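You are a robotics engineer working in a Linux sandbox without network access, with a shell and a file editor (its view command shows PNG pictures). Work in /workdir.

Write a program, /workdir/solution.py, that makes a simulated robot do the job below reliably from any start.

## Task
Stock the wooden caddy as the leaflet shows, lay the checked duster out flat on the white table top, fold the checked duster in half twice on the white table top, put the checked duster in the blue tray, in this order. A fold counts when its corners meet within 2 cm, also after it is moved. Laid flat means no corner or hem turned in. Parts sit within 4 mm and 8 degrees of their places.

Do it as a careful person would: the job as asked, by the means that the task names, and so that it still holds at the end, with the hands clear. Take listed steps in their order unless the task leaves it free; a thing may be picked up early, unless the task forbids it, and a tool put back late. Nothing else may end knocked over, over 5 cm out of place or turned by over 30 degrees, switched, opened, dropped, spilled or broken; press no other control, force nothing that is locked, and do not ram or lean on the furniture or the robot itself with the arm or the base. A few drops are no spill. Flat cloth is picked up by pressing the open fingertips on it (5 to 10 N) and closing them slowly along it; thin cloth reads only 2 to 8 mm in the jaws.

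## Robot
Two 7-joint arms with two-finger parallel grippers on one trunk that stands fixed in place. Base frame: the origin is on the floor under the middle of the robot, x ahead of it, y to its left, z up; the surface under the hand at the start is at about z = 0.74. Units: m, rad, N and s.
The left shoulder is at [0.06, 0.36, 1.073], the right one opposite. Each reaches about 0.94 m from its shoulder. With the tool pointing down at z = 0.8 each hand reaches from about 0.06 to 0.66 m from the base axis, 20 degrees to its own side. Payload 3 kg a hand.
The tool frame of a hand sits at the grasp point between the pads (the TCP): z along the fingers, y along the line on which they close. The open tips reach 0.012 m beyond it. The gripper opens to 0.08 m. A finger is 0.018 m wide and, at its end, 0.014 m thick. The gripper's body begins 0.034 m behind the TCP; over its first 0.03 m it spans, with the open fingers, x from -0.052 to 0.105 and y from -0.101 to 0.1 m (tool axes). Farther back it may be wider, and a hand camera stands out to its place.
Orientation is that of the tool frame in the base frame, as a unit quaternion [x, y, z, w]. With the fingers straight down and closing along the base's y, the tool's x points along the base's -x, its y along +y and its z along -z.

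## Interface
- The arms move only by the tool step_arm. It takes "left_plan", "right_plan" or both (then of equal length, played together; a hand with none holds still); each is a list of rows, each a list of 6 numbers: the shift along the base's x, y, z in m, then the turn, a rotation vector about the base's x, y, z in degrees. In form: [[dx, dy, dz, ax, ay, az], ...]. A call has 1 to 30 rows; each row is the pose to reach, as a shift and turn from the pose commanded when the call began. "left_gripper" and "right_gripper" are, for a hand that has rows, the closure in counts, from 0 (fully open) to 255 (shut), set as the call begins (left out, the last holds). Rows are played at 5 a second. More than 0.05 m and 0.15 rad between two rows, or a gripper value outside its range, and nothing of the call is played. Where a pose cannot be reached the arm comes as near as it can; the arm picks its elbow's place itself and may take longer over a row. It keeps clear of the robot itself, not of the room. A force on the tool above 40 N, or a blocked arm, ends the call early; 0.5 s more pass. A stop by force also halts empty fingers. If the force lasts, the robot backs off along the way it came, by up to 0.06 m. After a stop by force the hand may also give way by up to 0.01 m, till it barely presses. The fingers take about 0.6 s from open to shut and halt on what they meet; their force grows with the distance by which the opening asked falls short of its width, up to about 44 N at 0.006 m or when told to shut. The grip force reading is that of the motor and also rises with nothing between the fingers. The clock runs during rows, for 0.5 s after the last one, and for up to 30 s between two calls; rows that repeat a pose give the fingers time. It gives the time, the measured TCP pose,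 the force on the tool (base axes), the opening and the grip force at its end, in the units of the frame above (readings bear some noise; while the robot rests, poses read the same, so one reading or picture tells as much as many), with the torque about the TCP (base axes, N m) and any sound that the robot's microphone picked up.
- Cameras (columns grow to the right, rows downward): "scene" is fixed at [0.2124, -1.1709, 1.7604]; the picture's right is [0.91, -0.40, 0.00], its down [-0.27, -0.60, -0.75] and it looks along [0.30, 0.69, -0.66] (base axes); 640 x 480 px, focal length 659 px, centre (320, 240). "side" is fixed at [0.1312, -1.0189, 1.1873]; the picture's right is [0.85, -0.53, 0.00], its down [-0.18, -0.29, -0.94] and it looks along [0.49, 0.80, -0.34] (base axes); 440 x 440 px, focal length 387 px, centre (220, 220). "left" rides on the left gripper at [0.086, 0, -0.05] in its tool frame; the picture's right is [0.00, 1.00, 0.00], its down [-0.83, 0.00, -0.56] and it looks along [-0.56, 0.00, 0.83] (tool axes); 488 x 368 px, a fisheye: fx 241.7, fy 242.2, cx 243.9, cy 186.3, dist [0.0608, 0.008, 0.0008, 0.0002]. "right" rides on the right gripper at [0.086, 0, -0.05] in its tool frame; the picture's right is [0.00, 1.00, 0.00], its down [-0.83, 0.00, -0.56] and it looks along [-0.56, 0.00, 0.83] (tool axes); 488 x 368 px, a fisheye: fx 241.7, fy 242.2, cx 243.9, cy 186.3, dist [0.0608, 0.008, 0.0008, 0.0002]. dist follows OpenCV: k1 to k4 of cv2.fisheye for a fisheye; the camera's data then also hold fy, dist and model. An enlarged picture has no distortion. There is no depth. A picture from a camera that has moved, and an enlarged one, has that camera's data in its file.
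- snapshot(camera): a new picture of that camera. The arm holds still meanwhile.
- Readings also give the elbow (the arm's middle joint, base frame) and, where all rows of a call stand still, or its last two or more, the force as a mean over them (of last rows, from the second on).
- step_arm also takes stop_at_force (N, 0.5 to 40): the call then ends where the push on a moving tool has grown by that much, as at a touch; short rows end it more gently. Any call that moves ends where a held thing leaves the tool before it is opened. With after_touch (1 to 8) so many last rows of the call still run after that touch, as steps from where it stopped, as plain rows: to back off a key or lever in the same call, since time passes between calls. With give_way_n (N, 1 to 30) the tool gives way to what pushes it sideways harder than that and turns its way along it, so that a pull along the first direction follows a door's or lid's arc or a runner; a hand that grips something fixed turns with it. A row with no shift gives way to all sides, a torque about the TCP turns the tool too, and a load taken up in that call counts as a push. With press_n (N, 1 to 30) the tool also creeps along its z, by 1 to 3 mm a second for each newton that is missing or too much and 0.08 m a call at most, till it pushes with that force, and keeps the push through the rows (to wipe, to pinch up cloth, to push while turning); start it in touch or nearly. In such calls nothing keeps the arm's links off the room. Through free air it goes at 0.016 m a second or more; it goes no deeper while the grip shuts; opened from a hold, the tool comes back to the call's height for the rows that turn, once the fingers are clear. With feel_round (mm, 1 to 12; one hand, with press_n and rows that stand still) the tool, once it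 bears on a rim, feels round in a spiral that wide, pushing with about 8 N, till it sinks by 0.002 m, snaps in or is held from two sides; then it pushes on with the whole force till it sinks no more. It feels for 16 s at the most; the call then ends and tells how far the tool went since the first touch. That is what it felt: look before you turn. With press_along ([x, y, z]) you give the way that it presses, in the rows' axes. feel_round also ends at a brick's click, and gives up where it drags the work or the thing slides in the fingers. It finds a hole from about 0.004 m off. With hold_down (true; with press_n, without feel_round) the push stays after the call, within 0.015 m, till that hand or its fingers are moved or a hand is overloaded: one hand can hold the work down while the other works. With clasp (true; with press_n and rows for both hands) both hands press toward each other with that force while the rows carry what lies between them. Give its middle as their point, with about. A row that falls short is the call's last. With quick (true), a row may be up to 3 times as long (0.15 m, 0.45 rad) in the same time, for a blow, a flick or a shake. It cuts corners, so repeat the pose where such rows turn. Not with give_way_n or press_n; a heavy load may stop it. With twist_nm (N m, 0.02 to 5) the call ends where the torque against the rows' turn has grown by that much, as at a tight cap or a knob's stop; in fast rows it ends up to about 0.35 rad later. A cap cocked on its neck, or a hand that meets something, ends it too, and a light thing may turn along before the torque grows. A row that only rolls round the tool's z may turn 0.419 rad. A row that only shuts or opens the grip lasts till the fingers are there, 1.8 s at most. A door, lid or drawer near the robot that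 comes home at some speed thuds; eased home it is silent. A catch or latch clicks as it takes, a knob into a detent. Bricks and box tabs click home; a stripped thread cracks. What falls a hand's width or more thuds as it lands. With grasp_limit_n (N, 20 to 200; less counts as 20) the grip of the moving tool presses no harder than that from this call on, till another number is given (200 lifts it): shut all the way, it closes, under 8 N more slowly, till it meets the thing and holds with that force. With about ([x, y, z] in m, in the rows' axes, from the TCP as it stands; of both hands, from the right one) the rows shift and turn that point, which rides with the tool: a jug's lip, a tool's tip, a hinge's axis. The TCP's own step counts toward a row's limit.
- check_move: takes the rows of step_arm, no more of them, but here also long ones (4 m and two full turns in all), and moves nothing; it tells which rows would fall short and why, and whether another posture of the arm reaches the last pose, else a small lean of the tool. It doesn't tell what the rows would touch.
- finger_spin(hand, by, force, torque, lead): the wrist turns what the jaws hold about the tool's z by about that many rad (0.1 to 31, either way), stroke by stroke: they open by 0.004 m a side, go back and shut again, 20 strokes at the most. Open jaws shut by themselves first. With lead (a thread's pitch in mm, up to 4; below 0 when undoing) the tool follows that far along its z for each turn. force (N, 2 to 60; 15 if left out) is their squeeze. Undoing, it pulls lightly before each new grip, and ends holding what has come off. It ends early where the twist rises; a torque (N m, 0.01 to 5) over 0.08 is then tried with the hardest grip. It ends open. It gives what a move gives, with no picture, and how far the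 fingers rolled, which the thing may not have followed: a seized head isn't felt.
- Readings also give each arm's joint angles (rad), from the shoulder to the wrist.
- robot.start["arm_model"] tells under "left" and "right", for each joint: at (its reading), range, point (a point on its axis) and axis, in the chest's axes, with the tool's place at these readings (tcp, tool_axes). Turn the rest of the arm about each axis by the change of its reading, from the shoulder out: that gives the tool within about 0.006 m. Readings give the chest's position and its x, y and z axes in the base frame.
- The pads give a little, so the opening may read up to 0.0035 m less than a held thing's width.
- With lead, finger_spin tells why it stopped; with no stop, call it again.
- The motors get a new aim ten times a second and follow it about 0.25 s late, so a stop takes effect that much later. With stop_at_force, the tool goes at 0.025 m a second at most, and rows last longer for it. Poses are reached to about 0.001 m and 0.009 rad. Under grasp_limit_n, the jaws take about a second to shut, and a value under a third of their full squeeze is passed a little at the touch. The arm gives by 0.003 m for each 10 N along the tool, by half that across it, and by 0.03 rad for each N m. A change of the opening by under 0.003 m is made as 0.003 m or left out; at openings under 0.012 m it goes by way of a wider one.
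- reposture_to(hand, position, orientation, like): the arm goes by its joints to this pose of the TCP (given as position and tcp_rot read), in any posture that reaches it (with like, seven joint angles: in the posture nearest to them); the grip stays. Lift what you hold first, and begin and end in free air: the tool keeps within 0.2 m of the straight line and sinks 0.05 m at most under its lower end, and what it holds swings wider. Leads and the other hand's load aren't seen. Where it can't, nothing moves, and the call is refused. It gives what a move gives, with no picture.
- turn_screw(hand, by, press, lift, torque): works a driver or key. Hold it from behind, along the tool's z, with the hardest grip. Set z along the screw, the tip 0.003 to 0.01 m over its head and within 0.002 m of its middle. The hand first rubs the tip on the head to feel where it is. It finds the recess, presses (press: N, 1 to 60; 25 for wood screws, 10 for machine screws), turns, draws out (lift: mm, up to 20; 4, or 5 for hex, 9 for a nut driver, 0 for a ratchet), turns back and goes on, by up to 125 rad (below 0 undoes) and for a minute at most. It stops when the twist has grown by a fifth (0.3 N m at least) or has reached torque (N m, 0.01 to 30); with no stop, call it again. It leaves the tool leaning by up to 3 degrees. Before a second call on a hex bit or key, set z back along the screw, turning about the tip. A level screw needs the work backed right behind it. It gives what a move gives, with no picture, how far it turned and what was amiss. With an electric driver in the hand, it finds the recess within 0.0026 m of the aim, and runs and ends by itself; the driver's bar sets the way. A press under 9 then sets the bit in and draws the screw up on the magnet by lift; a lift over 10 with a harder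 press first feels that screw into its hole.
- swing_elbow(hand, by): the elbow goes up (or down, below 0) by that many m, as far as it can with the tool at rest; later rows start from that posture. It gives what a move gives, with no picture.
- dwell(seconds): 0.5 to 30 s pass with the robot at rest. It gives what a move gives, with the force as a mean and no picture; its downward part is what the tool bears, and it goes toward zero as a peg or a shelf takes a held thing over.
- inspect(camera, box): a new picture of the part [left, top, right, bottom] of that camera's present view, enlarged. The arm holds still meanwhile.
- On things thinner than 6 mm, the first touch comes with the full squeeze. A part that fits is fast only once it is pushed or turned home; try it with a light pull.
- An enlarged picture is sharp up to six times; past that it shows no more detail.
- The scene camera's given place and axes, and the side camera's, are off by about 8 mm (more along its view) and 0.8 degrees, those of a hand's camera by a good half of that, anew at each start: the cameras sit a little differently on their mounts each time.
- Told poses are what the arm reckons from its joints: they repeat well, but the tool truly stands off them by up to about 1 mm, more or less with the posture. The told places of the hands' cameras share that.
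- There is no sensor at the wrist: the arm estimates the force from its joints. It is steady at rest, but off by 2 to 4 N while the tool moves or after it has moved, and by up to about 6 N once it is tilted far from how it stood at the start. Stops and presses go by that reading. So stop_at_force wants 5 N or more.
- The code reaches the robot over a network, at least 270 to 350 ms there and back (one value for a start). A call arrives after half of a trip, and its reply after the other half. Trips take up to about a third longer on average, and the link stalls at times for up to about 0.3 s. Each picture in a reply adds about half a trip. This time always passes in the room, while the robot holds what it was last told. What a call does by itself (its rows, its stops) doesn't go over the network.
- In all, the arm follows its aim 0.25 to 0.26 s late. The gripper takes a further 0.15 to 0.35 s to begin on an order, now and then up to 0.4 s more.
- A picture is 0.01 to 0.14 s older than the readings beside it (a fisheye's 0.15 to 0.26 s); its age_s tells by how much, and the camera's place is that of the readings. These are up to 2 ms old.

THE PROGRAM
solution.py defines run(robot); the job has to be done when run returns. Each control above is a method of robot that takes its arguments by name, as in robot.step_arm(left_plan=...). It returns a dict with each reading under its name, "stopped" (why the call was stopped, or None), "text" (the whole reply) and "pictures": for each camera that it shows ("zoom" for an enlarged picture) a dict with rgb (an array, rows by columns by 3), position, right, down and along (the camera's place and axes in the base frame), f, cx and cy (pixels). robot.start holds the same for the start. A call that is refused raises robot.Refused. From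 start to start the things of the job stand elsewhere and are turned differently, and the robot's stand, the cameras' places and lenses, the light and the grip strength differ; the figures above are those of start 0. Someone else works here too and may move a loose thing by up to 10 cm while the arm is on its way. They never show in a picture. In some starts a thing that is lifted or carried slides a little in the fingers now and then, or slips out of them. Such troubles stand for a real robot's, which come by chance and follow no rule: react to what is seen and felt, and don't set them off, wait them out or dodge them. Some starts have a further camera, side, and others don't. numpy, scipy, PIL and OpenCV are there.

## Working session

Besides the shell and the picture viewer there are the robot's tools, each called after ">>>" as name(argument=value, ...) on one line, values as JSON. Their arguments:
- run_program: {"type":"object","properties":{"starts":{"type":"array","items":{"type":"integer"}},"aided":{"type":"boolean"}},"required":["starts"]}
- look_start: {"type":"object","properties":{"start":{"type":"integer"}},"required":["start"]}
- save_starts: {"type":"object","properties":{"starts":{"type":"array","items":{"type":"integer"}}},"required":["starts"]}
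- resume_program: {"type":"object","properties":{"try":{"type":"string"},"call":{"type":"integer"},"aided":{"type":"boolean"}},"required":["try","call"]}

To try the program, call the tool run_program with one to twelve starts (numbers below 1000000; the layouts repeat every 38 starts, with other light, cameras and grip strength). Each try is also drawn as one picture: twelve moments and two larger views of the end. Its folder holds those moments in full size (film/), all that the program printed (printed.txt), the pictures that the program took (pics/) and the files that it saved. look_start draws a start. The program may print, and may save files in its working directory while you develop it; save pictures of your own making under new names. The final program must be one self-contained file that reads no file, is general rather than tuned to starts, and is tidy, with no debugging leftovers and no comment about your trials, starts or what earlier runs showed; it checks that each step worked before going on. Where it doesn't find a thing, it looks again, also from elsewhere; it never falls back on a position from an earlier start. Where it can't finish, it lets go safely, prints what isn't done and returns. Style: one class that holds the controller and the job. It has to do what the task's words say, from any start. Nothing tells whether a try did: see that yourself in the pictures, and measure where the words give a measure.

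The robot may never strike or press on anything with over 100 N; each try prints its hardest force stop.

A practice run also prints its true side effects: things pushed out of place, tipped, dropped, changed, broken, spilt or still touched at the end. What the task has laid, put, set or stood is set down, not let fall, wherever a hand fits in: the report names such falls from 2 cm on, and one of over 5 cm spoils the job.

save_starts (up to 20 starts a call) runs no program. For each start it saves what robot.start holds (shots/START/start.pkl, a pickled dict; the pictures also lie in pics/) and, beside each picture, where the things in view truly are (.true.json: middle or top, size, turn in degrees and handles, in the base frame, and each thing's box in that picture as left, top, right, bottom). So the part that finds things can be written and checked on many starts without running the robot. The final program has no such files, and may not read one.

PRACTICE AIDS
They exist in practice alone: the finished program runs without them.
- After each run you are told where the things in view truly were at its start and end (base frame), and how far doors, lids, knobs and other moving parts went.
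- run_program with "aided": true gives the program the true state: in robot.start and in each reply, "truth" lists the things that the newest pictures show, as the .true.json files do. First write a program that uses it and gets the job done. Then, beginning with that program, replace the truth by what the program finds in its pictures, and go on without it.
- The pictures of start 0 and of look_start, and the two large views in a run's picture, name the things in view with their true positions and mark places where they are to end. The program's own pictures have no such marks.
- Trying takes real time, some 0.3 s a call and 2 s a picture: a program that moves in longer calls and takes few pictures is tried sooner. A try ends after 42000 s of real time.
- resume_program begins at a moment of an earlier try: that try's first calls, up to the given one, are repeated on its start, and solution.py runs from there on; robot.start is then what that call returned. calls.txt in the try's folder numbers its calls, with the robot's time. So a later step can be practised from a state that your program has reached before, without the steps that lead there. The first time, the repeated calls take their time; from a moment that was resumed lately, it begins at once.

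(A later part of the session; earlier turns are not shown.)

```bash
cd /workdir && wc -l src/*.py && cat src/k_run.py src/j_fold.py
```

```text
    95 src/a_head.py
   598 src/b_geometry.py
   372 src/c_control.py
   252 src/d_see.py
   255 src/e_parts.py
   327 src/f_stock.py
    62 src/g_look.py
   220 src/h_cloth.py
   135 src/i_flat.py
   320 src/j_fold.py
    67 src/k_run.py
     5 src/z_main.py
  2708 total

    # ------------------------------------------------------------ the job

    def stock_caddy(self):
        """Seat all the parts, in the leaflet's order."""
        self.get_bearings()
        for step in STOCK:
            try:
                self.stock_part(step)
            except RuntimeError as trouble:
                raise RuntimeError(f"the {step.colour} {step.shape.name}: {trouble}") from trouble
        self.steps_done = 1

    def put_duster_away(self):
        """Lay the duster flat, fold it twice and stow it, the tray being drawn aside. After a mishap all is done anew."""
        for slack in 0.001 * np.arange(6):
            self.drag_tray(self.on_table([-0.15], [-0.54], [0.0])[0])
            self.lay_flat(anew=slack > 0.0015)
            self.reseat_pots()
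            self.steps_done = 2
            print("STAGE flat")  # dev
            try:
                self.pat_down(DUSTER_HALF, dict.fromkeys(range(4), CORNER_PATS), TABLE_Z + 0.0025)
                self.fold(DUSTER_HALF, THINNEST, (0.0, -0.002))
                self.pat_down(FOLDED_HALF[::-1], {1: CREASE_PATS, 0: CORNER_PATS, 2: CREASE_PATS, 3: CORNER_PATS}, TABLE_Z + 0.004)
                self.fold(FOLDED_HALF, DOUBLE, (-0.002, 0.0))
                self.pat_down(QUARTER_HALF, {0: CORNER_PATS}, TABLE_Z + 0.005)
                self.check_folds(self.table[2], slack)
                self.stow()
                self.pat_down(QUARTER_HALF, {2: CORNER_PATS}, TABLE_Z + TRAY_FLOOR + 0.005)
                corners = self.check_folds(self.table[2] + np.pi, slack + 0.001)
                if not within(self.tray, TRAY_HALF + 0.005, corners).all():
                    raise RuntimeError("it does not lie in the tray")
                print("STAGE stowed", spread(TC(self)) if self.truth else 0)  # dev
                self.steps_done = 4
                return
            except RuntimeError as trouble:
                print(f"Trouble with the duster: {trouble}")
                self.steps_done = 1
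                self.put_down()
        raise RuntimeError("it would not stay folded")

    def tidy_duster(self):
        """Put the duster away in the tray, and draw that back to where it stood."""
        self.duster, self.heap = self.duster if self.heap else self.work_spot(), []
        self.see_tray()
        home = self.tray
        self.home = home  # dev
        try:
            self.put_duster_away()
        finally:
            self.drag_tray(home)
        print("STAGE home", spread(TC(self)) if self.truth else 0)  # dev

    def work(self):
        """Do the job, or tell what is not done and let go safely. The hands end clear of the work."""
        try:
            self.stock_caddy()
            self.tidy_duster()
            if len(self.seated) < len(STOCK):
                print(f"Not done: {STEPS[0]} (a pot no longer sits in its place)")
        except (RuntimeError, InterruptedError) as trouble:
            print(f"Not done: {', '.join(STEPS[self.steps_done:])} ({trouble})")
            self.put_down()
        for hand in HANDS:
            with suppress(RuntimeError, InterruptedError):
                self.park(hand)
    # ------------------------------------------------------------ folding

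    @staticmethod
    def ridge_grip(left, right):
        """The hold and the grip of two hands that pinch up one ridge at two spots."""
        ahead = unit(leftward(right - left))
        return (np.array([*(left + right) / 2, bearing(ahead), PINCH_Z + 0.007]),
                {hand: np.array([0.0, SIDE[hand] * length(left - right) / 2, np.pi / 2]) for hand in HANDS})

    def see_edge(self, outline):
        """Correct the table's place by where the last view of the duster shows its near edge."""
        widths = to_local(self.table, self.duster)[1] + np.arange(-0.3, 0.3, 0.005)
        points = at_height(grid([-TABLE_HALF[0]], widths), 0.0)
        points = points[length(to_base(self.table, points[:, :2])[:, None] - outline).min(1) > 0.015]
        pose, share = fit_edges(self.duster_view, np.stack([points, points + [0, 0.001, 0]], 1),
                                upright(at_height(self.table, TABLE_Z), self.table[2]), [0.01, 0, 0, 0, 0, 0.01], (9, 5, 3))
        print("  edge", to_local(self.table, pose[:2, 3])[0], bearing(pose[:2, 0]) - self.table[2], share)  # dev
        if share > 0.5:
            self.table = np.array([*pose[:2, 3], bearing(pose[:2, 0])])

    def see_sheet(self, half, facing=0.0, slack=0.015):
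        """The duster's corners, anticlockwise from the far left one as one faces a yaw.

        It must be a neat sheet of these half sides, give or take slack.
        """
        for aside in (0.0, 0.4, -0.4):
            outline = self.see_duster(aside)
            self.see_edge(outline)
            corners = corners_of(outline, half)
            excess = length(corners - np.roll(corners, -1, 0)) - np.tile(2 * half, 2)
            print("  excess", excess * 1000)  # dev
            if np.abs(excess - 0.003).max() < slack:
                return np.roll(corners, 2 * ((corners[0] - corners[1]) @ heading(facing) < 0), 0)
        raise RuntimeError("its corners are not where they belong")

    def plan_shove(self, start, goal, half):
        """Plan to press on a sheet and slide it from one place to another, on a bow that keeps it off other things.

        One hand turns the folded duster; a larger sheet takes both.
        """
        turn, (along, across) = wrap(goal[2] - start[2]), np.maximum(half - 0.05, 0.085)
        shares = np.linspace(0, 1, 2 + int(abs(turn) / 0.2))[:, None]
        bows = grid([0.0, -0.06, -0.12], [0.0, -0.06, 0.06, -0.12, 0.12, -0.2], [0.0])[:, None]
        ways = (start + shares * [*(goal - start)[:2], turn]
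                + to_base([0, 0, self.table[2]], bows + [half[1], 0, 0]) * np.sqrt(shares - shares ** 2))
        room = self.free_room(to_base(ways[:, 1:, None], along_sides(rectangle(half))), 1).min((1, 2))
        pairs = [[(back * along, side * across, np.pi / 2) for side in (1, -1)] for back in (-1, -0.6, -0.3, 0) if abs(turn) < 0.4]
        pairs += [[(share * along, 0, 0), (-other * along, 0, 0)] for share, other in grid([1, 0.6], [1, 0.6])]
        grips = [dict(zip(HANDS, np.array(pair[::way]))) for pair in pairs for way in (1, -1)]
        if half.max() < DUSTER_HALF[1]:
            grips = [{hand: np.array([0, 0, yaw])} for yaw in (0.0, 0.7, -0.7) for hand in HANDS]
        options = []
        for (rank, grip), (places, cost) in itertools.product(enumerate(grips), zip(ways, length(bows[:, 0]) - 8 * room.clip(None, 0.03))):
            tracks = tracks_of(grip, np.c_[places, np.full(len(places), PINCH_Z + 0.009)])
            stretch = max(length(track[:, :2] - self.arms[hand]["points"][0, :2]).max() for hand, track in tracks.items())
            if len(grip) == 1 or (tracks["left"] - tracks["right"])[:, 1].mean() > 0:
                options.append((0.1 * rank + cost + 4 * max(stretch - 0.79, 0), tracks))
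        plans = (self.plan_pinches(tracks, FULL_OPEN, pressed=range(len(shares)))
                 for _, tracks in sorted(options, key=lambda option: option[0]))
        return next(filter(None, plans), None)

    def pat_down(self, half, pats, top):
        """Pat a sheet flat to the height top with the shut fingers. pats gives the spots at each corner that needs it."""
        corners = self.see_sheet(half, self.table[2], 0.02)
        for k, insets in pats.items():
            spots = corners[k] + insets @ unit(corners[[k ^ 1, 3 - k]] - corners[k])
            tracks = [np.array([[*spot, self.table[2] + turn, top + 0.032] for spot in spots]) for turn in np.arange(4) * np.pi / 4]
            with suppress(RuntimeError):
                plan = self.cheapest(self.plan_pinches({hand: track}, 0.0, pressed=()) for hand in HANDS for track in tracks)
                (hand, way), = plan.items()
                self.come_down(plan, 0.0)
                self.move({hand: [shifted(pose, down * (top - tip_height(pose, 0.014))) for pose in way["path"][1:-1] for down in (0.5, 1, 1, 0.2)]},
                          0.005, exact=False, stop_at_force=8)
                print("  pat", k, self.readings["stopped"])  # dev
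                self.withdraw(plan)
                self.set_jaws(plan, FULL_OPEN)

    def hook_places(self, corners):
        """The places on the table's edge at which the two hands take the near side of a sheet."""
        return self.on_table([-TABLE_HALF[0]], to_local(self.table, corners[1:3])[:, 1] + [-HOOK_INSET, HOOK_INSET], [0.0])

    def plan_hook(self, corners, stroke, tracks, draw=0.0):
        """Plan to hook up the near side of a sheet with a stroke, draw it out and follow tracks."""
        choices, shutting = {hand: [] for hand in HANDS}, np.linspace(*stroke[-2:], 5)
        for hand, place in zip(HANDS, self.hook_places(corners)):
            for yaw, lean in grid([-np.pi / 2, np.pi / 2], np.arange(-3, 4) * 0.2):
                slant = HOOK_TILT * heading(place[2]) + lean * heading(place[2] + yaw)
                hook = [tool_pose(at_height(to_base(place, [depth, 0.0]), TABLE_Z + up), place[2] + yaw, slant)
                        for depth, up in (*stroke[:-2], *shutting, shutting[-1] - [draw, 0])]
                carry = [self.reaching(hand, row[[0, 1, 3]], row[2] + yaw, lean) for row in tracks[hand]]
                choices[hand].append((2 * abs(lean) + 4 * lean ** 2, hook + carry))
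        return self.plan(choices, FULL_OPEN, 0.0, swings=(0.0, -0.5, 0.5, -1.0, 1.0, -1.4, 1.4))

    def plan_fold(self, corners, stagger=(0.0, 0.0)):
        """Plan to hook up a sheet's near hem at the table's edge, carry it over and lay it on the far one, off by stagger.

        First the hands draw the sheet taut and, if its far hem is hard to reach, a way off the table.
        """
        along, aside = (to_local(self.table, corners[::3]) - to_local(self.table, corners[1:3])).mean(0)
        excess = length(corners[::3] - [self.arms[hand]["points"][0, :2] for hand in HANDS]).max() - FOLD_REACH
        draws = np.r_[max(excess, 0.02) + np.array([0.0, 0.04, 0.08, 1.0]), 0.02, 0.01, 0.0]
        for draw in dict.fromkeys(np.minimum(draws, 0.35 * along)):
            tracks = {}
            for hand, place, far in zip(HANDS, self.hook_places(corners), corners[::3]):
                way = np.array([to_local(place, far)[0] - HOOK_DEPTH, aside]) + stagger
                tracks[hand] = np.array([[*to_base(place, share * way + [more - draw, 0.0]), place[2], PINCH_Z + up] for share, more, up in (
                    (0, 0.04, 0.035), (0.5, 0.0, 0.5 * way[0] + 0.003), (0.75, 0.0, 0.25 * way[0] + 0.02),
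                    (1, -0.02, 0.04), (1, 0.0, 0.01), (1, 0.035, 0.011), (1, 0.035, HOVER))])
            plan = self.plan_hook(corners, FOLD_HOOK, tracks, draw)
            if plan:
                self.draw = draw  # dev
                return plan
        return None

    def fold_spot(self, half):
        """A place for a sheet of these half sides, its near hem just over the table's edge, at which the hands can fold it."""
        middle, spots = max(to_local(self.table, self.work_spot(clear=0.36))[1], -0.15), {}
        for place in self.on_table([half[0] - OVERHANG - TABLE_HALF[0]], middle + SIDESTEPS, [0.0]):
            corners = to_base(place, rectangle(half))
            plan = self.free_room(along_sides(corners), 1).min() > 0.02 and self.plan_fold(corners)
            if plan:
                spots[self.cost_of(plan)] = place
                if min(spots) < 1.6:
                    break
        if not spots:
            raise RuntimeError("there is no place at which the hands can fold it")
        return spots[min(spots)]

    def line_up(self, half, goal, turn=0.0):
        """Slide the duster, a sheet of these half sides, till its near hem lies just over the table's edge. Gives its corners.

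        turn tells about how far it has to be turned for that.
        """
        facing = goal[2] - turn
        for attempt in range(9):
            corners = self.see_sheet(half, facing)
            misses = to_local(goal, corners[1:3])[:, 0] + half[0]
            print("  overhangs", (OVERHANG - misses) * 1000)  # dev
            if np.abs(misses).max() < 0.002 + 0.0003 * attempt and length(corners.mean(0) - goal[:2]) < 0.015:
                return corners
            facing = bearing(leftward(corners[2] - corners[1]))
            start = to_base([*corners[1:3].mean(0), facing], [half[0], 0.0, facing])
            way = np.r_[(goal - start)[:2], wrap(goal[2] - start[2])]
            plans = (self.plan_shove(start, start + share * way, half) for share in (1.0, 0.5, 0.25))
            facing += self.slide(self.cheapest(itertools.islice(filter(None, plans), 1)), FULL_OPEN)
            self.duster = goal[:2]
        raise RuntimeError("it would not lie along the table's edge")

    def drift(self, corners, drawn):
        """The pose by which a sheet's far end has strayed, as the hands see it, from where a level shift would take it."""
        place = np.array([*corners[::3].mean(0), self.table[2]])
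        spots = at_height(grid(np.arange(-0.09, 0.035, 0.006), np.arange(-0.19, 0.19, 0.006)), TABLE_Z + 0.004)
        before = np.clip(redness(sample(self.duster_view, to_base(place, spots))), 0, 0.6)
        layers = [(view, np.where(self.on_fittings(view), np.float32("nan"), np.clip(redness(view["image"]), 0, 0.6)))
                  for view in map(self.look, HANDS)]

        def likeness(places, _):
            now = [sample(view, to_base(places[:, None], spots), layer) for view, layer in layers]
            return np.nansum((np.array(now) - 0.2) * (before - np.nanmean(before)), 0)

        place[:2] += drawn
        offsets = np.linspace(-0.04, 0.04, 11)
        found, marks = best_place(likeness, place + grid(offsets, offsets, np.linspace(-0.15, 0.15, 7)), 0.008, 0.0005, 0.16)
        print("  drift", to_local(place, found) * 1000, round(found[2] - place[2], 3), marks.mean() / np.nanvar(before))  # dev
        return upright(at_height(found, 0.0), found[2]) @ np.linalg.inv(upright(at_height(place, 0.0), place[2]))

    def aim_fold(self, corners, plan):
        """At the top of a fold, correct the rest of its plan by where the sheet's far end now lies.

        A side that has come closer than it was drawn has that much more cloth in the jaws, so its hand stops short.
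        """
        drawn, ahead = np.diff(plan["left"]["path"], axis=0)[8, :2, 3], heading(self.table[2])
        drift, fars = self.drift(corners, drawn), at_height(corners[::3] + drawn, 0.0)
        extras = (self.hook_places(corners)[:, :2] - corners[1:3] + (fars - transform(drift, fars))[:, :2]) @ ahead
        print("  drift extras", extras * 1000 - 7.5)  # dev
        for way, extra in zip(plan.values(), np.clip(extras - 0.011, 0.0, 0.03)):
            way["path"] = list(drift @ way["path"])
            way["path"][11:15] = shifted(way["path"][11], -extra), *(shifted(pose, 0.0, -extra * ahead) for pose in way["path"][12:15])

    def take_hem(self, half, goal, planner, thickness):
        """Line a sheet up at a goal, lift its near hem with the outer fingers and shut the jaws on at least that thickness.

        planner gives the plan for the sheet's corners. Returns both.
        """
        for farther in (0.0, 0.002, 0.004):
            corners = self.line_up(half, to_base(goal, [-farther, 0.0, goal[2]]), 0.7)
            plan = self.cheapest([planner(corners)])
            self.take_up(plan)
            self.note_fold("start", plan)  # dev
            self.follow(plan, 0, 2, 0.015, opening=FULL_OPEN)
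            self.follow(plan, 2, 5, 0.004)
            for k, opening in enumerate(np.linspace(FULL_OPEN, 0.0, 5)[1:], 5):
                self.follow(plan, k, k + 1, 0.003, opening=opening, grasp_limit_n=200)
            self.nudge(dict.fromkeys(plan, (*0.008 * heading(goal[2]), 0.012)), 0.005, settle=1)
            self.note_fold("shut", plan)  # dev
            if min(map(self.opening, HANDS)) > thickness and (thickness < FOURFOLD or self.lifts_all(corners, plan)):
                return corners, plan
            print("Trouble hook missed")  # dev
            self.follow(plan, 8, 9, 0.005)
            self.set_jaws(plan, 0.03)
            self.nudge(dict.fromkeys(plan, -0.035 * heading(self.table[2])), exact=False)
            self.withdraw(plan)
        raise RuntimeError("its hem could not be taken")

    def lifts_all(self, corners, plan):
        """Raise a hem a little, as planned, and see that no layer stays on the table. If one does, it is lowered again."""
        self.follow(plan, 10, 12, 0.012)
        patch = grid(np.arange(0.002, 0.024, 0.003), np.arange(-0.021, 0.022, 0.003))
        spots = at_height(to_base(self.hook_places(corners)[:, None], patch), TABLE_Z + 0.002)
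        red = np.array([reddish(sample(self.look(hand), spots)) for hand in HANDS])
        print("X left", np.nansum(red, 2).round(2).tolist(), np.isfinite(red).mean(2).round(2).tolist())  # dev
        if np.nansum(red - 0.25, (0, 2)).max() <= 0:
            return True
        self.follow(plan, 10, 11, 0.008)
        return False

    def leave_hem(self, plan):
        """Open the jaws and draw the lower fingers out from under a hem, as the end of a plan has it."""
        self.note_fold("over", plan)  # dev
        self.set_jaws(plan, 0.03)
        self.follow(plan, -2, -1, 0.01, exact=False)
        self.withdraw(plan)

    def fold(self, half, thickness, stagger):
        """Fold the duster, a sheet of these half sides and at least this thickness, across its length."""
        goal = self.fold_spot(half)
        corners, plan = self.take_hem(half, goal, lambda seen: self.plan_fold(seen, stagger), thickness)
        self.folded = True
        self.follow(plan, 9, 10, 0.01)
        self.note_fold("drawn", plan)  # dev
        self.follow(plan, 10, 12, 0.012)
        self.aim_fold(corners, plan)
        self.note_fold("apex", plan)  # dev
        self.follow(plan, 11, -2, 0.012, exact=False)
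        self.duster = np.mean([self.aim[hand][:2, 3] for hand in HANDS], 0) - 0.4 * half[0] * heading(goal[2])
        self.leave_hem(plan)

    def check_folds(self, facing, slack):
        """The corners of the twice folded duster, whose four own corners lie at the far left as one faces a yaw.

        Where those meet, its outline is no larger than a quarter and the stripes run on unbroken right up to that.
        """
        corners = self.see_sheet(QUARTER_HALF, facing, 0.0085 + slack)
        place = [*corners[0], bearing(corners[3] - corners[0])]
        weave = abs(stripes_along(self.duster_view, *to_base(place, grid([0.012, 0.012 + CHECK], [-0.036]))))
        print("  weave", weave, weave)  # dev
        if weave < 0.84 - 30 * slack:
            raise RuntimeError("its corners do not meet")
        return corners

    # ------------------------------------------------------------ the tray

    def plan_drag(self, goal):
        """Plan to take the tray by one of its walls and draw it to a place."""
        start, self.tray = self.tray, None
        rows = np.array([[*place, TABLE_Z + TRAY_HEIGHT - 0.008]
                         for place in (start, (*goal[:2], start[2] + wrap(2 * (goal[2] - start[2])) / 2))])
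        plans = [self.plan_pinches(tracks_of({hand: np.array([*heading(way) * (TRAY_HALF - 0.002), way + np.pi / 2])},
                                             rows), 0.04, pressed=())
                 for hand in HANDS for way in np.arange(0, 4, 1 + within(start, TRAY_HALF, self.duster)) * np.pi / 2]
        self.tray = start
        return self.cheapest(plans)

    def see_tray(self):
        """Find the tray anew, from close by or, failing that, over the whole table."""
        view = self.look_at(self.tray, 0.36, slant=0.15)
        if not (view is not None and self.find_tray([view]) or self.find_tray(self.survey())):
            raise RuntimeError("the tray was not found")

    def drag_tray(self, goal):
        """Draw the tray over the table to a place, and see that it stands there."""
        for _ in range(4):
            if length(self.tray[:2] - goal[:2]) < 0.015 and abs(wrap(2 * (self.tray[2] - goal[2]))) < 0.2:
                return
            plan = self.plan_drag(goal)
            if self.take_hold(plan, 0.04):
                self.follow(plan, 2, 3, 0.02)
                self.tray = goal
            self.let_go(plan, 0.04)
            self.see_tray()
        raise RuntimeError("the tray would not go to its place")

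    def plan_stow(self, corners, tray):
        """Plan to hook up the folded duster by its hems, carry it hanging and trail it out in a tray."""
        places, yaw = self.hook_places(corners), self.table[2]
        start, end = places.mean(0), [*tray[:2], yaw + wrap(2 * (tray[2] - yaw)) / 2]
        rows = [[*to_base(place, [ahead, 0.0, place[2]]), PINCH_Z + up] for place, ahead, up in (
            (start, 0.03, 0.04), (start, 0.058, 0.06), (start, 0.09, 0.12), (start, 0.11, 0.19), (end, 0.11, 0.19),
            (end, 0.11, 0.155), (end, 0.005, 0.048), (end, -0.045, 0.015), (end, -0.08, 0.016), (end, -0.08, HOVER))]
        grip = {hand: np.r_[to_local(start, place), 0.0] for hand, place in zip(HANDS, places)}
        now, self.tray = self.tray, tray
        plan = self.plan_hook(corners, STOW_HOOK, tracks_of(grip, np.array(rows)))
        self.tray = now
        return plan

    def stow_spots(self):
        """Places side by side for the folded duster and the tray, at which the hands can put the one in the other."""
        middle = to_local(self.table, self.work_spot(0.12, 0.28))[1]
        for along in middle + SIDESTEPS:
            place = self.on_table([QUARTER_HALF[0] - OVERHANG - 0.003 - TABLE_HALF[0]], [along], [0.0])[0]
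            corners = to_base(place, rectangle(QUARTER_HALF))
            for tray in self.on_table([TRAY_HALF[0] + 0.01 - TABLE_HALF[0]], [along - 0.25], [0.0, -0.15]):
                if min(side_gap(thing, along_sides(corners)).min() for thing in self.caddy_obstacles(None)) > 0.02 and self.plan_stow(corners, tray):
                    return place, tray
        raise RuntimeError("the hands cannot reach into the tray")

    def stow(self):
        """Turn the folded duster's hems to the table's edge, draw the tray up beside it and put it in."""
        goal, tray = self.stow_spots()
        self.line_up(QUARTER_HALF, goal, np.pi)
        self.drag_tray(tray)
        print("READY")  # dev
        _, plan = self.take_hem(QUARTER_HALF, goal, lambda seen: self.plan_stow(seen, self.tray), FOURFOLD)
        self.follow(plan, 12, 14, 0.012)
        self.note_fold("hang", plan)  # dev
        self.follow(plan, 14, 15, 0.02, settle=5)
        self.check_hold(plan)
        self.follow(plan, 15, -2, 0.012)
        self.duster = self.tray[:2]
        self.leave_hem(plan)
```

```bash
cd /workdir && cut -c1-220 runs/120_start286/log.txt | head -120; ls runs/120_start286
```

```text
#1 1.9/2 repo  l n0 p[0.3752, 0.457, 1.0401] f[0.8, -0.2, -0.3] w0.08 dq 0.01 
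#2 5.0/3 repo  r n0 p[0.3323, -0.5465, 1.0401] f[0.6, -0.5, 1.5] w0.08 dq 0.01 
#3 7.3/5 repo  l n0 p[0.5533, 0.3561, 0.9678] f[0.6, 0.1, 1.1] w0.08 dq 0.03 
#4 7.3/6 snap left  
#5 9.5/7 repo  l n0 p[0.4962, 0.3774, 0.9401] f[2.2, 0.1, 1.4] w0.08 dq 0.02 
#6 9.5/8 snap left  
#7 11.8/9 repo  l n0 p[0.5354, 0.3081, 0.951] f[0.3, 1.2, -1.0] w0.08 dq 0.02 
#8 11.8/10 snap left  
#9 14.8/11 repo  l n0 p[0.4988, 0.3037, 0.9679] f[0.5, 0.6, 0.0] w0.08 dq 0.01 
#10 14.8/13 snap left  
#11 18.1/15 repo  l n0 p[0.543, 0.3513, 1.0075] f[0.2, -0.7, -0.3] w0.08 dq 0.03 
#12 18.1/16 snap left  
#13 20.6/17 repo  l n0 p[0.559, 0.3599, 0.951] f[0.5, -0.8, 0.6] w0.08 dq 0.01 
#14 20.6/19 snap left  
#15 23.4/21 repo  l n0 p[0.4737, 0.4632, 0.9672] f[0.1, -1.5, -0.7] w0.08 dq 0.03 
#16 23.4/22 snap left  
#17 26.7/24 repo  l n0 p[0.375, 0.457, 1.0401] f[-0.1, -0.3, -1.0] w0.08 dq 0.01 
#18 29.6/26 repo  r n0 p[0.5319, -0.0938, 0.9676] f[2.3, 0.8, 1.8] w0.08 dq 0.02 
#19 29.6/27 snap right  
#20 31.8/29 repo  r n0 p[0.48, -0.0912, 0.9399] f[2.1, 0.7, 1.7] w0.08 dq 0.04 
#21 31.8/30 snap right  
#22 34.1/31 repo  r n0 p[0.5271, -0.1506, 0.951] f[1.6, 2.4, -0.3] w0.08 dq 0.01 
#23 34.1/32 snap right  
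#24 37.1/34 repo  r n0 p[0.5261, -0.1732, 0.9683] f[1.1, 1.2, 1.3] w0.08 dq 0.03 
#25 37.1/35 snap right  
#26 40.2/37 repo  r n0 p[0.519, -0.0899, 1.0076] f[1.5, 0.6, 0.0] w0.08 dq 0.01 
#27 40.2/38 snap right  
#28 42.7/39 repo  r n0 p[0.5314, -0.1035, 0.9515] f[2.0, -1.0, 2.5] w0.08 dq 0.05 
#29 42.7/40 snap right  
#30 45.5/42 repo  r n0 p[0.4238, -0.033, 0.9678] f[1.9, -0.3, 1.9] w0.08 dq 0.10 
#31 45.5/43 snap right  
#32 49.7/46 repo  r n0 p[0.5418, -0.4058, 1.0378] f[2.3, -0.2, 1.0] w0.08 dq 0.09 
#33 49.7/47 snap right  
#34 53.0/48 repo  r n0 p[0.5205, -0.0789, 1.0378] f[0.9, 0.5, 1.4] w0.08 dq 0.01 
#35 53.0/49 snap right  
#36 57.2/52 repo  r n0 p[0.3332, -0.5464, 1.04] f[1.5, 1.5, 2.2] w0.08 dq 0.01 
#37 59.2/53 repo  l n0 p[0.5028, 0.191, 1.0377] f[0.2, 0.5, -0.5] w0.08 dq 0.02 
#38 59.2/54 snap left  
#39 61.7/56 repo  l n0 p[0.4864, 0.4519, 1.0378] f[-0.3, -0.1, 0.1] w0.08 dq 0.01 
#40 61.7/57 snap left  
#41 61.7/58 snap scene  
  plan left green plan_seating 0.0 0.044
#42 72.6/87 repo  l n0 p[0.4774, 0.2648, 0.8725] f[0.0, -0.1, -0.2] w0.08 dq 0.19 
#43 72.6/88 snap left  
#44 75.2/93 step  l n3 p[0.4785, 0.2655, 0.8033] f[0.1, 0.8, 0.1] w0.055  
#45 77.4/94 step  l n7 p[0.4781, 0.2659, 0.773] f[-0.8, 0.1, 0.1] w0.055  stop_at_force 
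#46 79.6/96 step  l n1 p[0.4782, 0.2659, 0.7731] f[-0.6, 0.0, 0.1] w0.0424  
#47 81.4/97 step  l n5 p[0.4779, 0.2653, 0.8728] f[0.6, 0.2, -1.2] w0.0424  
#48 83.0/100 repo  l n0 p[0.4775, 0.2641, 0.9427] f[1.1, -0.3, -1.3] w0.0424 dq 0.02 
#49 85.1/102 repo  l n0 p[0.6567, 0.2414, 0.8731] f[-0.1, -0.4, -0.5] w0.0424 dq 0.01 
#50 85.1/103 snap left  
  held [0.515  0.3259] 0.86 [ 1.48    0.2945 -0.1234] [-3.3368  1.342 ] 0.6
#51 87.3/105 step  l n4 p[0.6568, 0.2404, 0.8468] f[-0.3, -0.6, -0.9] w0.0424  
#52 90.6/109 step  l n12 p[0.657, 0.241, 0.7913] f[-0.9, -1.0, -0.7] w0.0424  stop_at_force 
  left [ 0.2561 -0.2345  0.1994] 0.0
#53 91.8/110 step  l n1 p[0.657, 0.241, 0.7912] f[-0.8, -1.0, -0.5] w0.0544  
#54 93.2/113 step  l n3 p[0.6566, 0.2409, 0.8801] f[-0.3, -1.4, -0.3] w0.0544  
#55 93.2/114 snap left  
  sits [-1.0007  0.2891] 0.6625 1.0
  plan left yellow plan_seating 0.0 0.044
#56 96.7/116 repo  l n0 p[0.3811, 0.4055, 0.8733] f[0.3, -0.6, -0.3] w0.0544 dq 0.02 
#57 96.7/117 snap left  
  MOVED yellow sleeving spool [0.381, 0.405, 0.762] [0.407, 0.353, 0.762] -83.0 -79.0 tilt 0
#58 99.0/118 step  l n3 p[0.381, 0.4055, 0.8037] f[0.1, -0.5, 0.4] w0.0544  
  MOVED yellow sleeving spool [0.407, 0.353, 0.762] [0.415, 0.335, 0.762] -79.0 -79.0 tilt 0
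#59 101.2/120 step  l n7 p[0.3807, 0.4053, 0.7735] f[1.8, -0.1, 0.5] w0.0544  stop_at_force 
#60 103.8/121 step  l n1 p[0.3807, 0.4054, 0.7735] f[1.7, 0.0, 0.3] w0.0  
#61 105.5/122 step  l n1 p[0.3807, 0.4053, 0.7734] f[1.6, 0.0, 0.2] w0.055  
#62 107.1/123 step  l n4 p[0.381, 0.4053, 0.8798] f[1.4, 0.1, 0.1] w0.055  
Trouble with the yellow spool: the fingers did not close on it
#63 107.1/124 snap scene  
  TRUTH [([0.415, 0.335, 0.762], 0)]
#64 108.6/124 step  l n1 p[0.3809, 0.4052, 0.8799] f[2.0, 0.2, 0.4] w0.055  
#65 109.9/125 step  l n1 p[0.3809, 0.4052, 0.8799] f[2.0, 0.1, 0.4] w0.08  
#66 111.9/126 repo  l n0 p[0.3906, 0.4056, 0.9703] f[1.0, -0.4, -0.8] w0.08 dq 0.00 
#67 111.9/127 snap left  
  stray spot [0.4213 0.3308 0.768 ] 0.9445874936936325
#68 114.3/129 repo  l n0 p[0.4492, 0.3527, 0.877] f[-1.1, -0.7, -0.1] w0.08 dq 0.02 
#69 114.3/130 snap left  
#70 114.3/131 insp left  
#71 119.6/134 repo  l n0 p[0.3946, 0.4076, 0.9226] f[1.2, -1.6, 0.0] w0.08 dq 0.01 
#72 119.6/135 snap left  
#73 119.6/136 insp left  
#74 127.1/140 repo  l n0 p[0.4206, 0.25, 0.9226] f[0.2, 0.2, -0.5] w0.08 dq 0.01 
#75 127.1/141 snap left  
#76 127.1/141 insp left  
  STRAY TRUTH [([0.415, 0.335, 0.762], 0)]
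  stray [0.415  0.3351 0.762 ] [-0.005 -0.003  1.   ] [0.9831 0.9829 0.9827 0.9819]
  plan left yellow plan_seating 0.0 0.044
#77 131.6/145 repo  l n0 p[0.4152, 0.335, 0.8725] f[0.9, -0.1, -0.9] w0.08 dq 0.02 
#78 131.6/146 snap left  
#79 134.8/148 step  l n3 p[0.4147, 0.3357, 0.8033] f[0.4, -0.2, 0.1] w0.0546  
#80 137.0/149 step  l n7 p[0.4151, 0.3356, 0.773] f[0.7, 0.0, 0.4] w0.0546  stop_at_force 
#81 139.2/151 step  l n1 p[0.4149, 0.3356, 0.773] f[0.7, 0.2, 0.4] w0.0435  
#82 141.1/153 step  l n5 p[0.4147, 0.3358, 0.873] f[1.0, -0.8, 0.2] w0.0435  
#83 143.7/155 repo  l n0 p[0.6482, 0.3028, 0.8729] f[-0.5, -1.2, -0.8] w0.0435 dq 0.00 
#84 143.7/157 snap left  
  held [0.4211 0.0662] 0.72 [0.2423 0.0513 0.0968] [-0.2587  0.2465] 0.81
#85 145.9/159 step  l n4 p[0.648, 0.3029, 0.8471] f[0.9, -1.4, -1.3] w0.0435  
#86 149.1/162 step  l n12 p[0.6487, 0.3028, 0.791] f[0.3, -0.8, 0.1] w0.0435  stop_at_force 
  left [0.3216 0.1004 0.0003] 0.0
#87 150.5/163 step  l n1 p[0.6486, 0.3028, 0.7908] f[0.4, -0.8, 0.4] w0.0544  
#88 152.0/164 step  l n3 p[0.648, 0.3026, 0.8801] f[0.7, -1.6, -0.4] w0.0544  
#89 152.0/165 snap left  
  sits [0.4574 0.0226] 0.5375 1.0
  plan left red plan_seating 14.323944878270593 0.04399999999999999
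#90 156.1/168 repo  l n0 p[0.316, 0.3346, 0.873] f[0.6, 0.2, -0.4] w0.0544 dq 0.05 
#91 156.1/169 snap left  
#92 158.6/170 step  l n3 p[0.3165, 0.3338, 0.8035] f[0.3, -0.7, 0.3] w0.0544  
#93 160.9/172 step  l n7 p[0.3163, 0.3338, 0.7722] f[0.5, -1.0, 1.1] w0.0544  stop_at_force 
#94 163.0/174 step  l n1 p[0.3162, 0.3338, 0.7723] f[1.1, -0.9, 0.3] w0.0424  
#95 165.0/176 step  l n5 p[0.3161, 0.3341, 0.8727] f[-0.4, -1.3, 0.3] w0.0424  
#96 168.6/180 repo  l n0 p[0.6404, 0.3632, 0.8722] f[0.3, -1.3, -0.1] w0.0424 dq 0.01 
#97 168.6/181 snap left  
  held [0.401  0.5334] 0.59 [0.519  0.6428 0.2944] [-1.0211 -1.9379] 0.66
#98 170.8/183 step  l n4 p[0.6399, 0.3644, 0.8466] f[0.9, -1.2, 1.1] w0.0424  
#99 174.0/187 step  l n12 p[0.64, 0.3642, 0.7902] f[1.3, -0.9, 0.2] w0.0424  stop_at_force 
  left [-0.1111  0.7599 -0.0989] 0.0
#100 175.4/188 step  l n1 p[0.64, 0.3643, 0.7902] f[1.1, -0.4, 0.1] w0.0546  
#101 176.9/189 step  l n3 p[0.6392, 0.3645, 0.8799] f[1.6, -0.3, -0.4] w0.0546  
calls.txt
film
film.png
log.txt
pics
printed.txt
solution.py
state.pkl
stocked.pkl
stray1.pkl
stray10.pkl
stray11.pkl
stray2.pkl
stray3.pkl
stray4.pkl
stray5.pkl
stray6.pkl
stray7.pkl
stray8.pkl
stray9.pkl
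```

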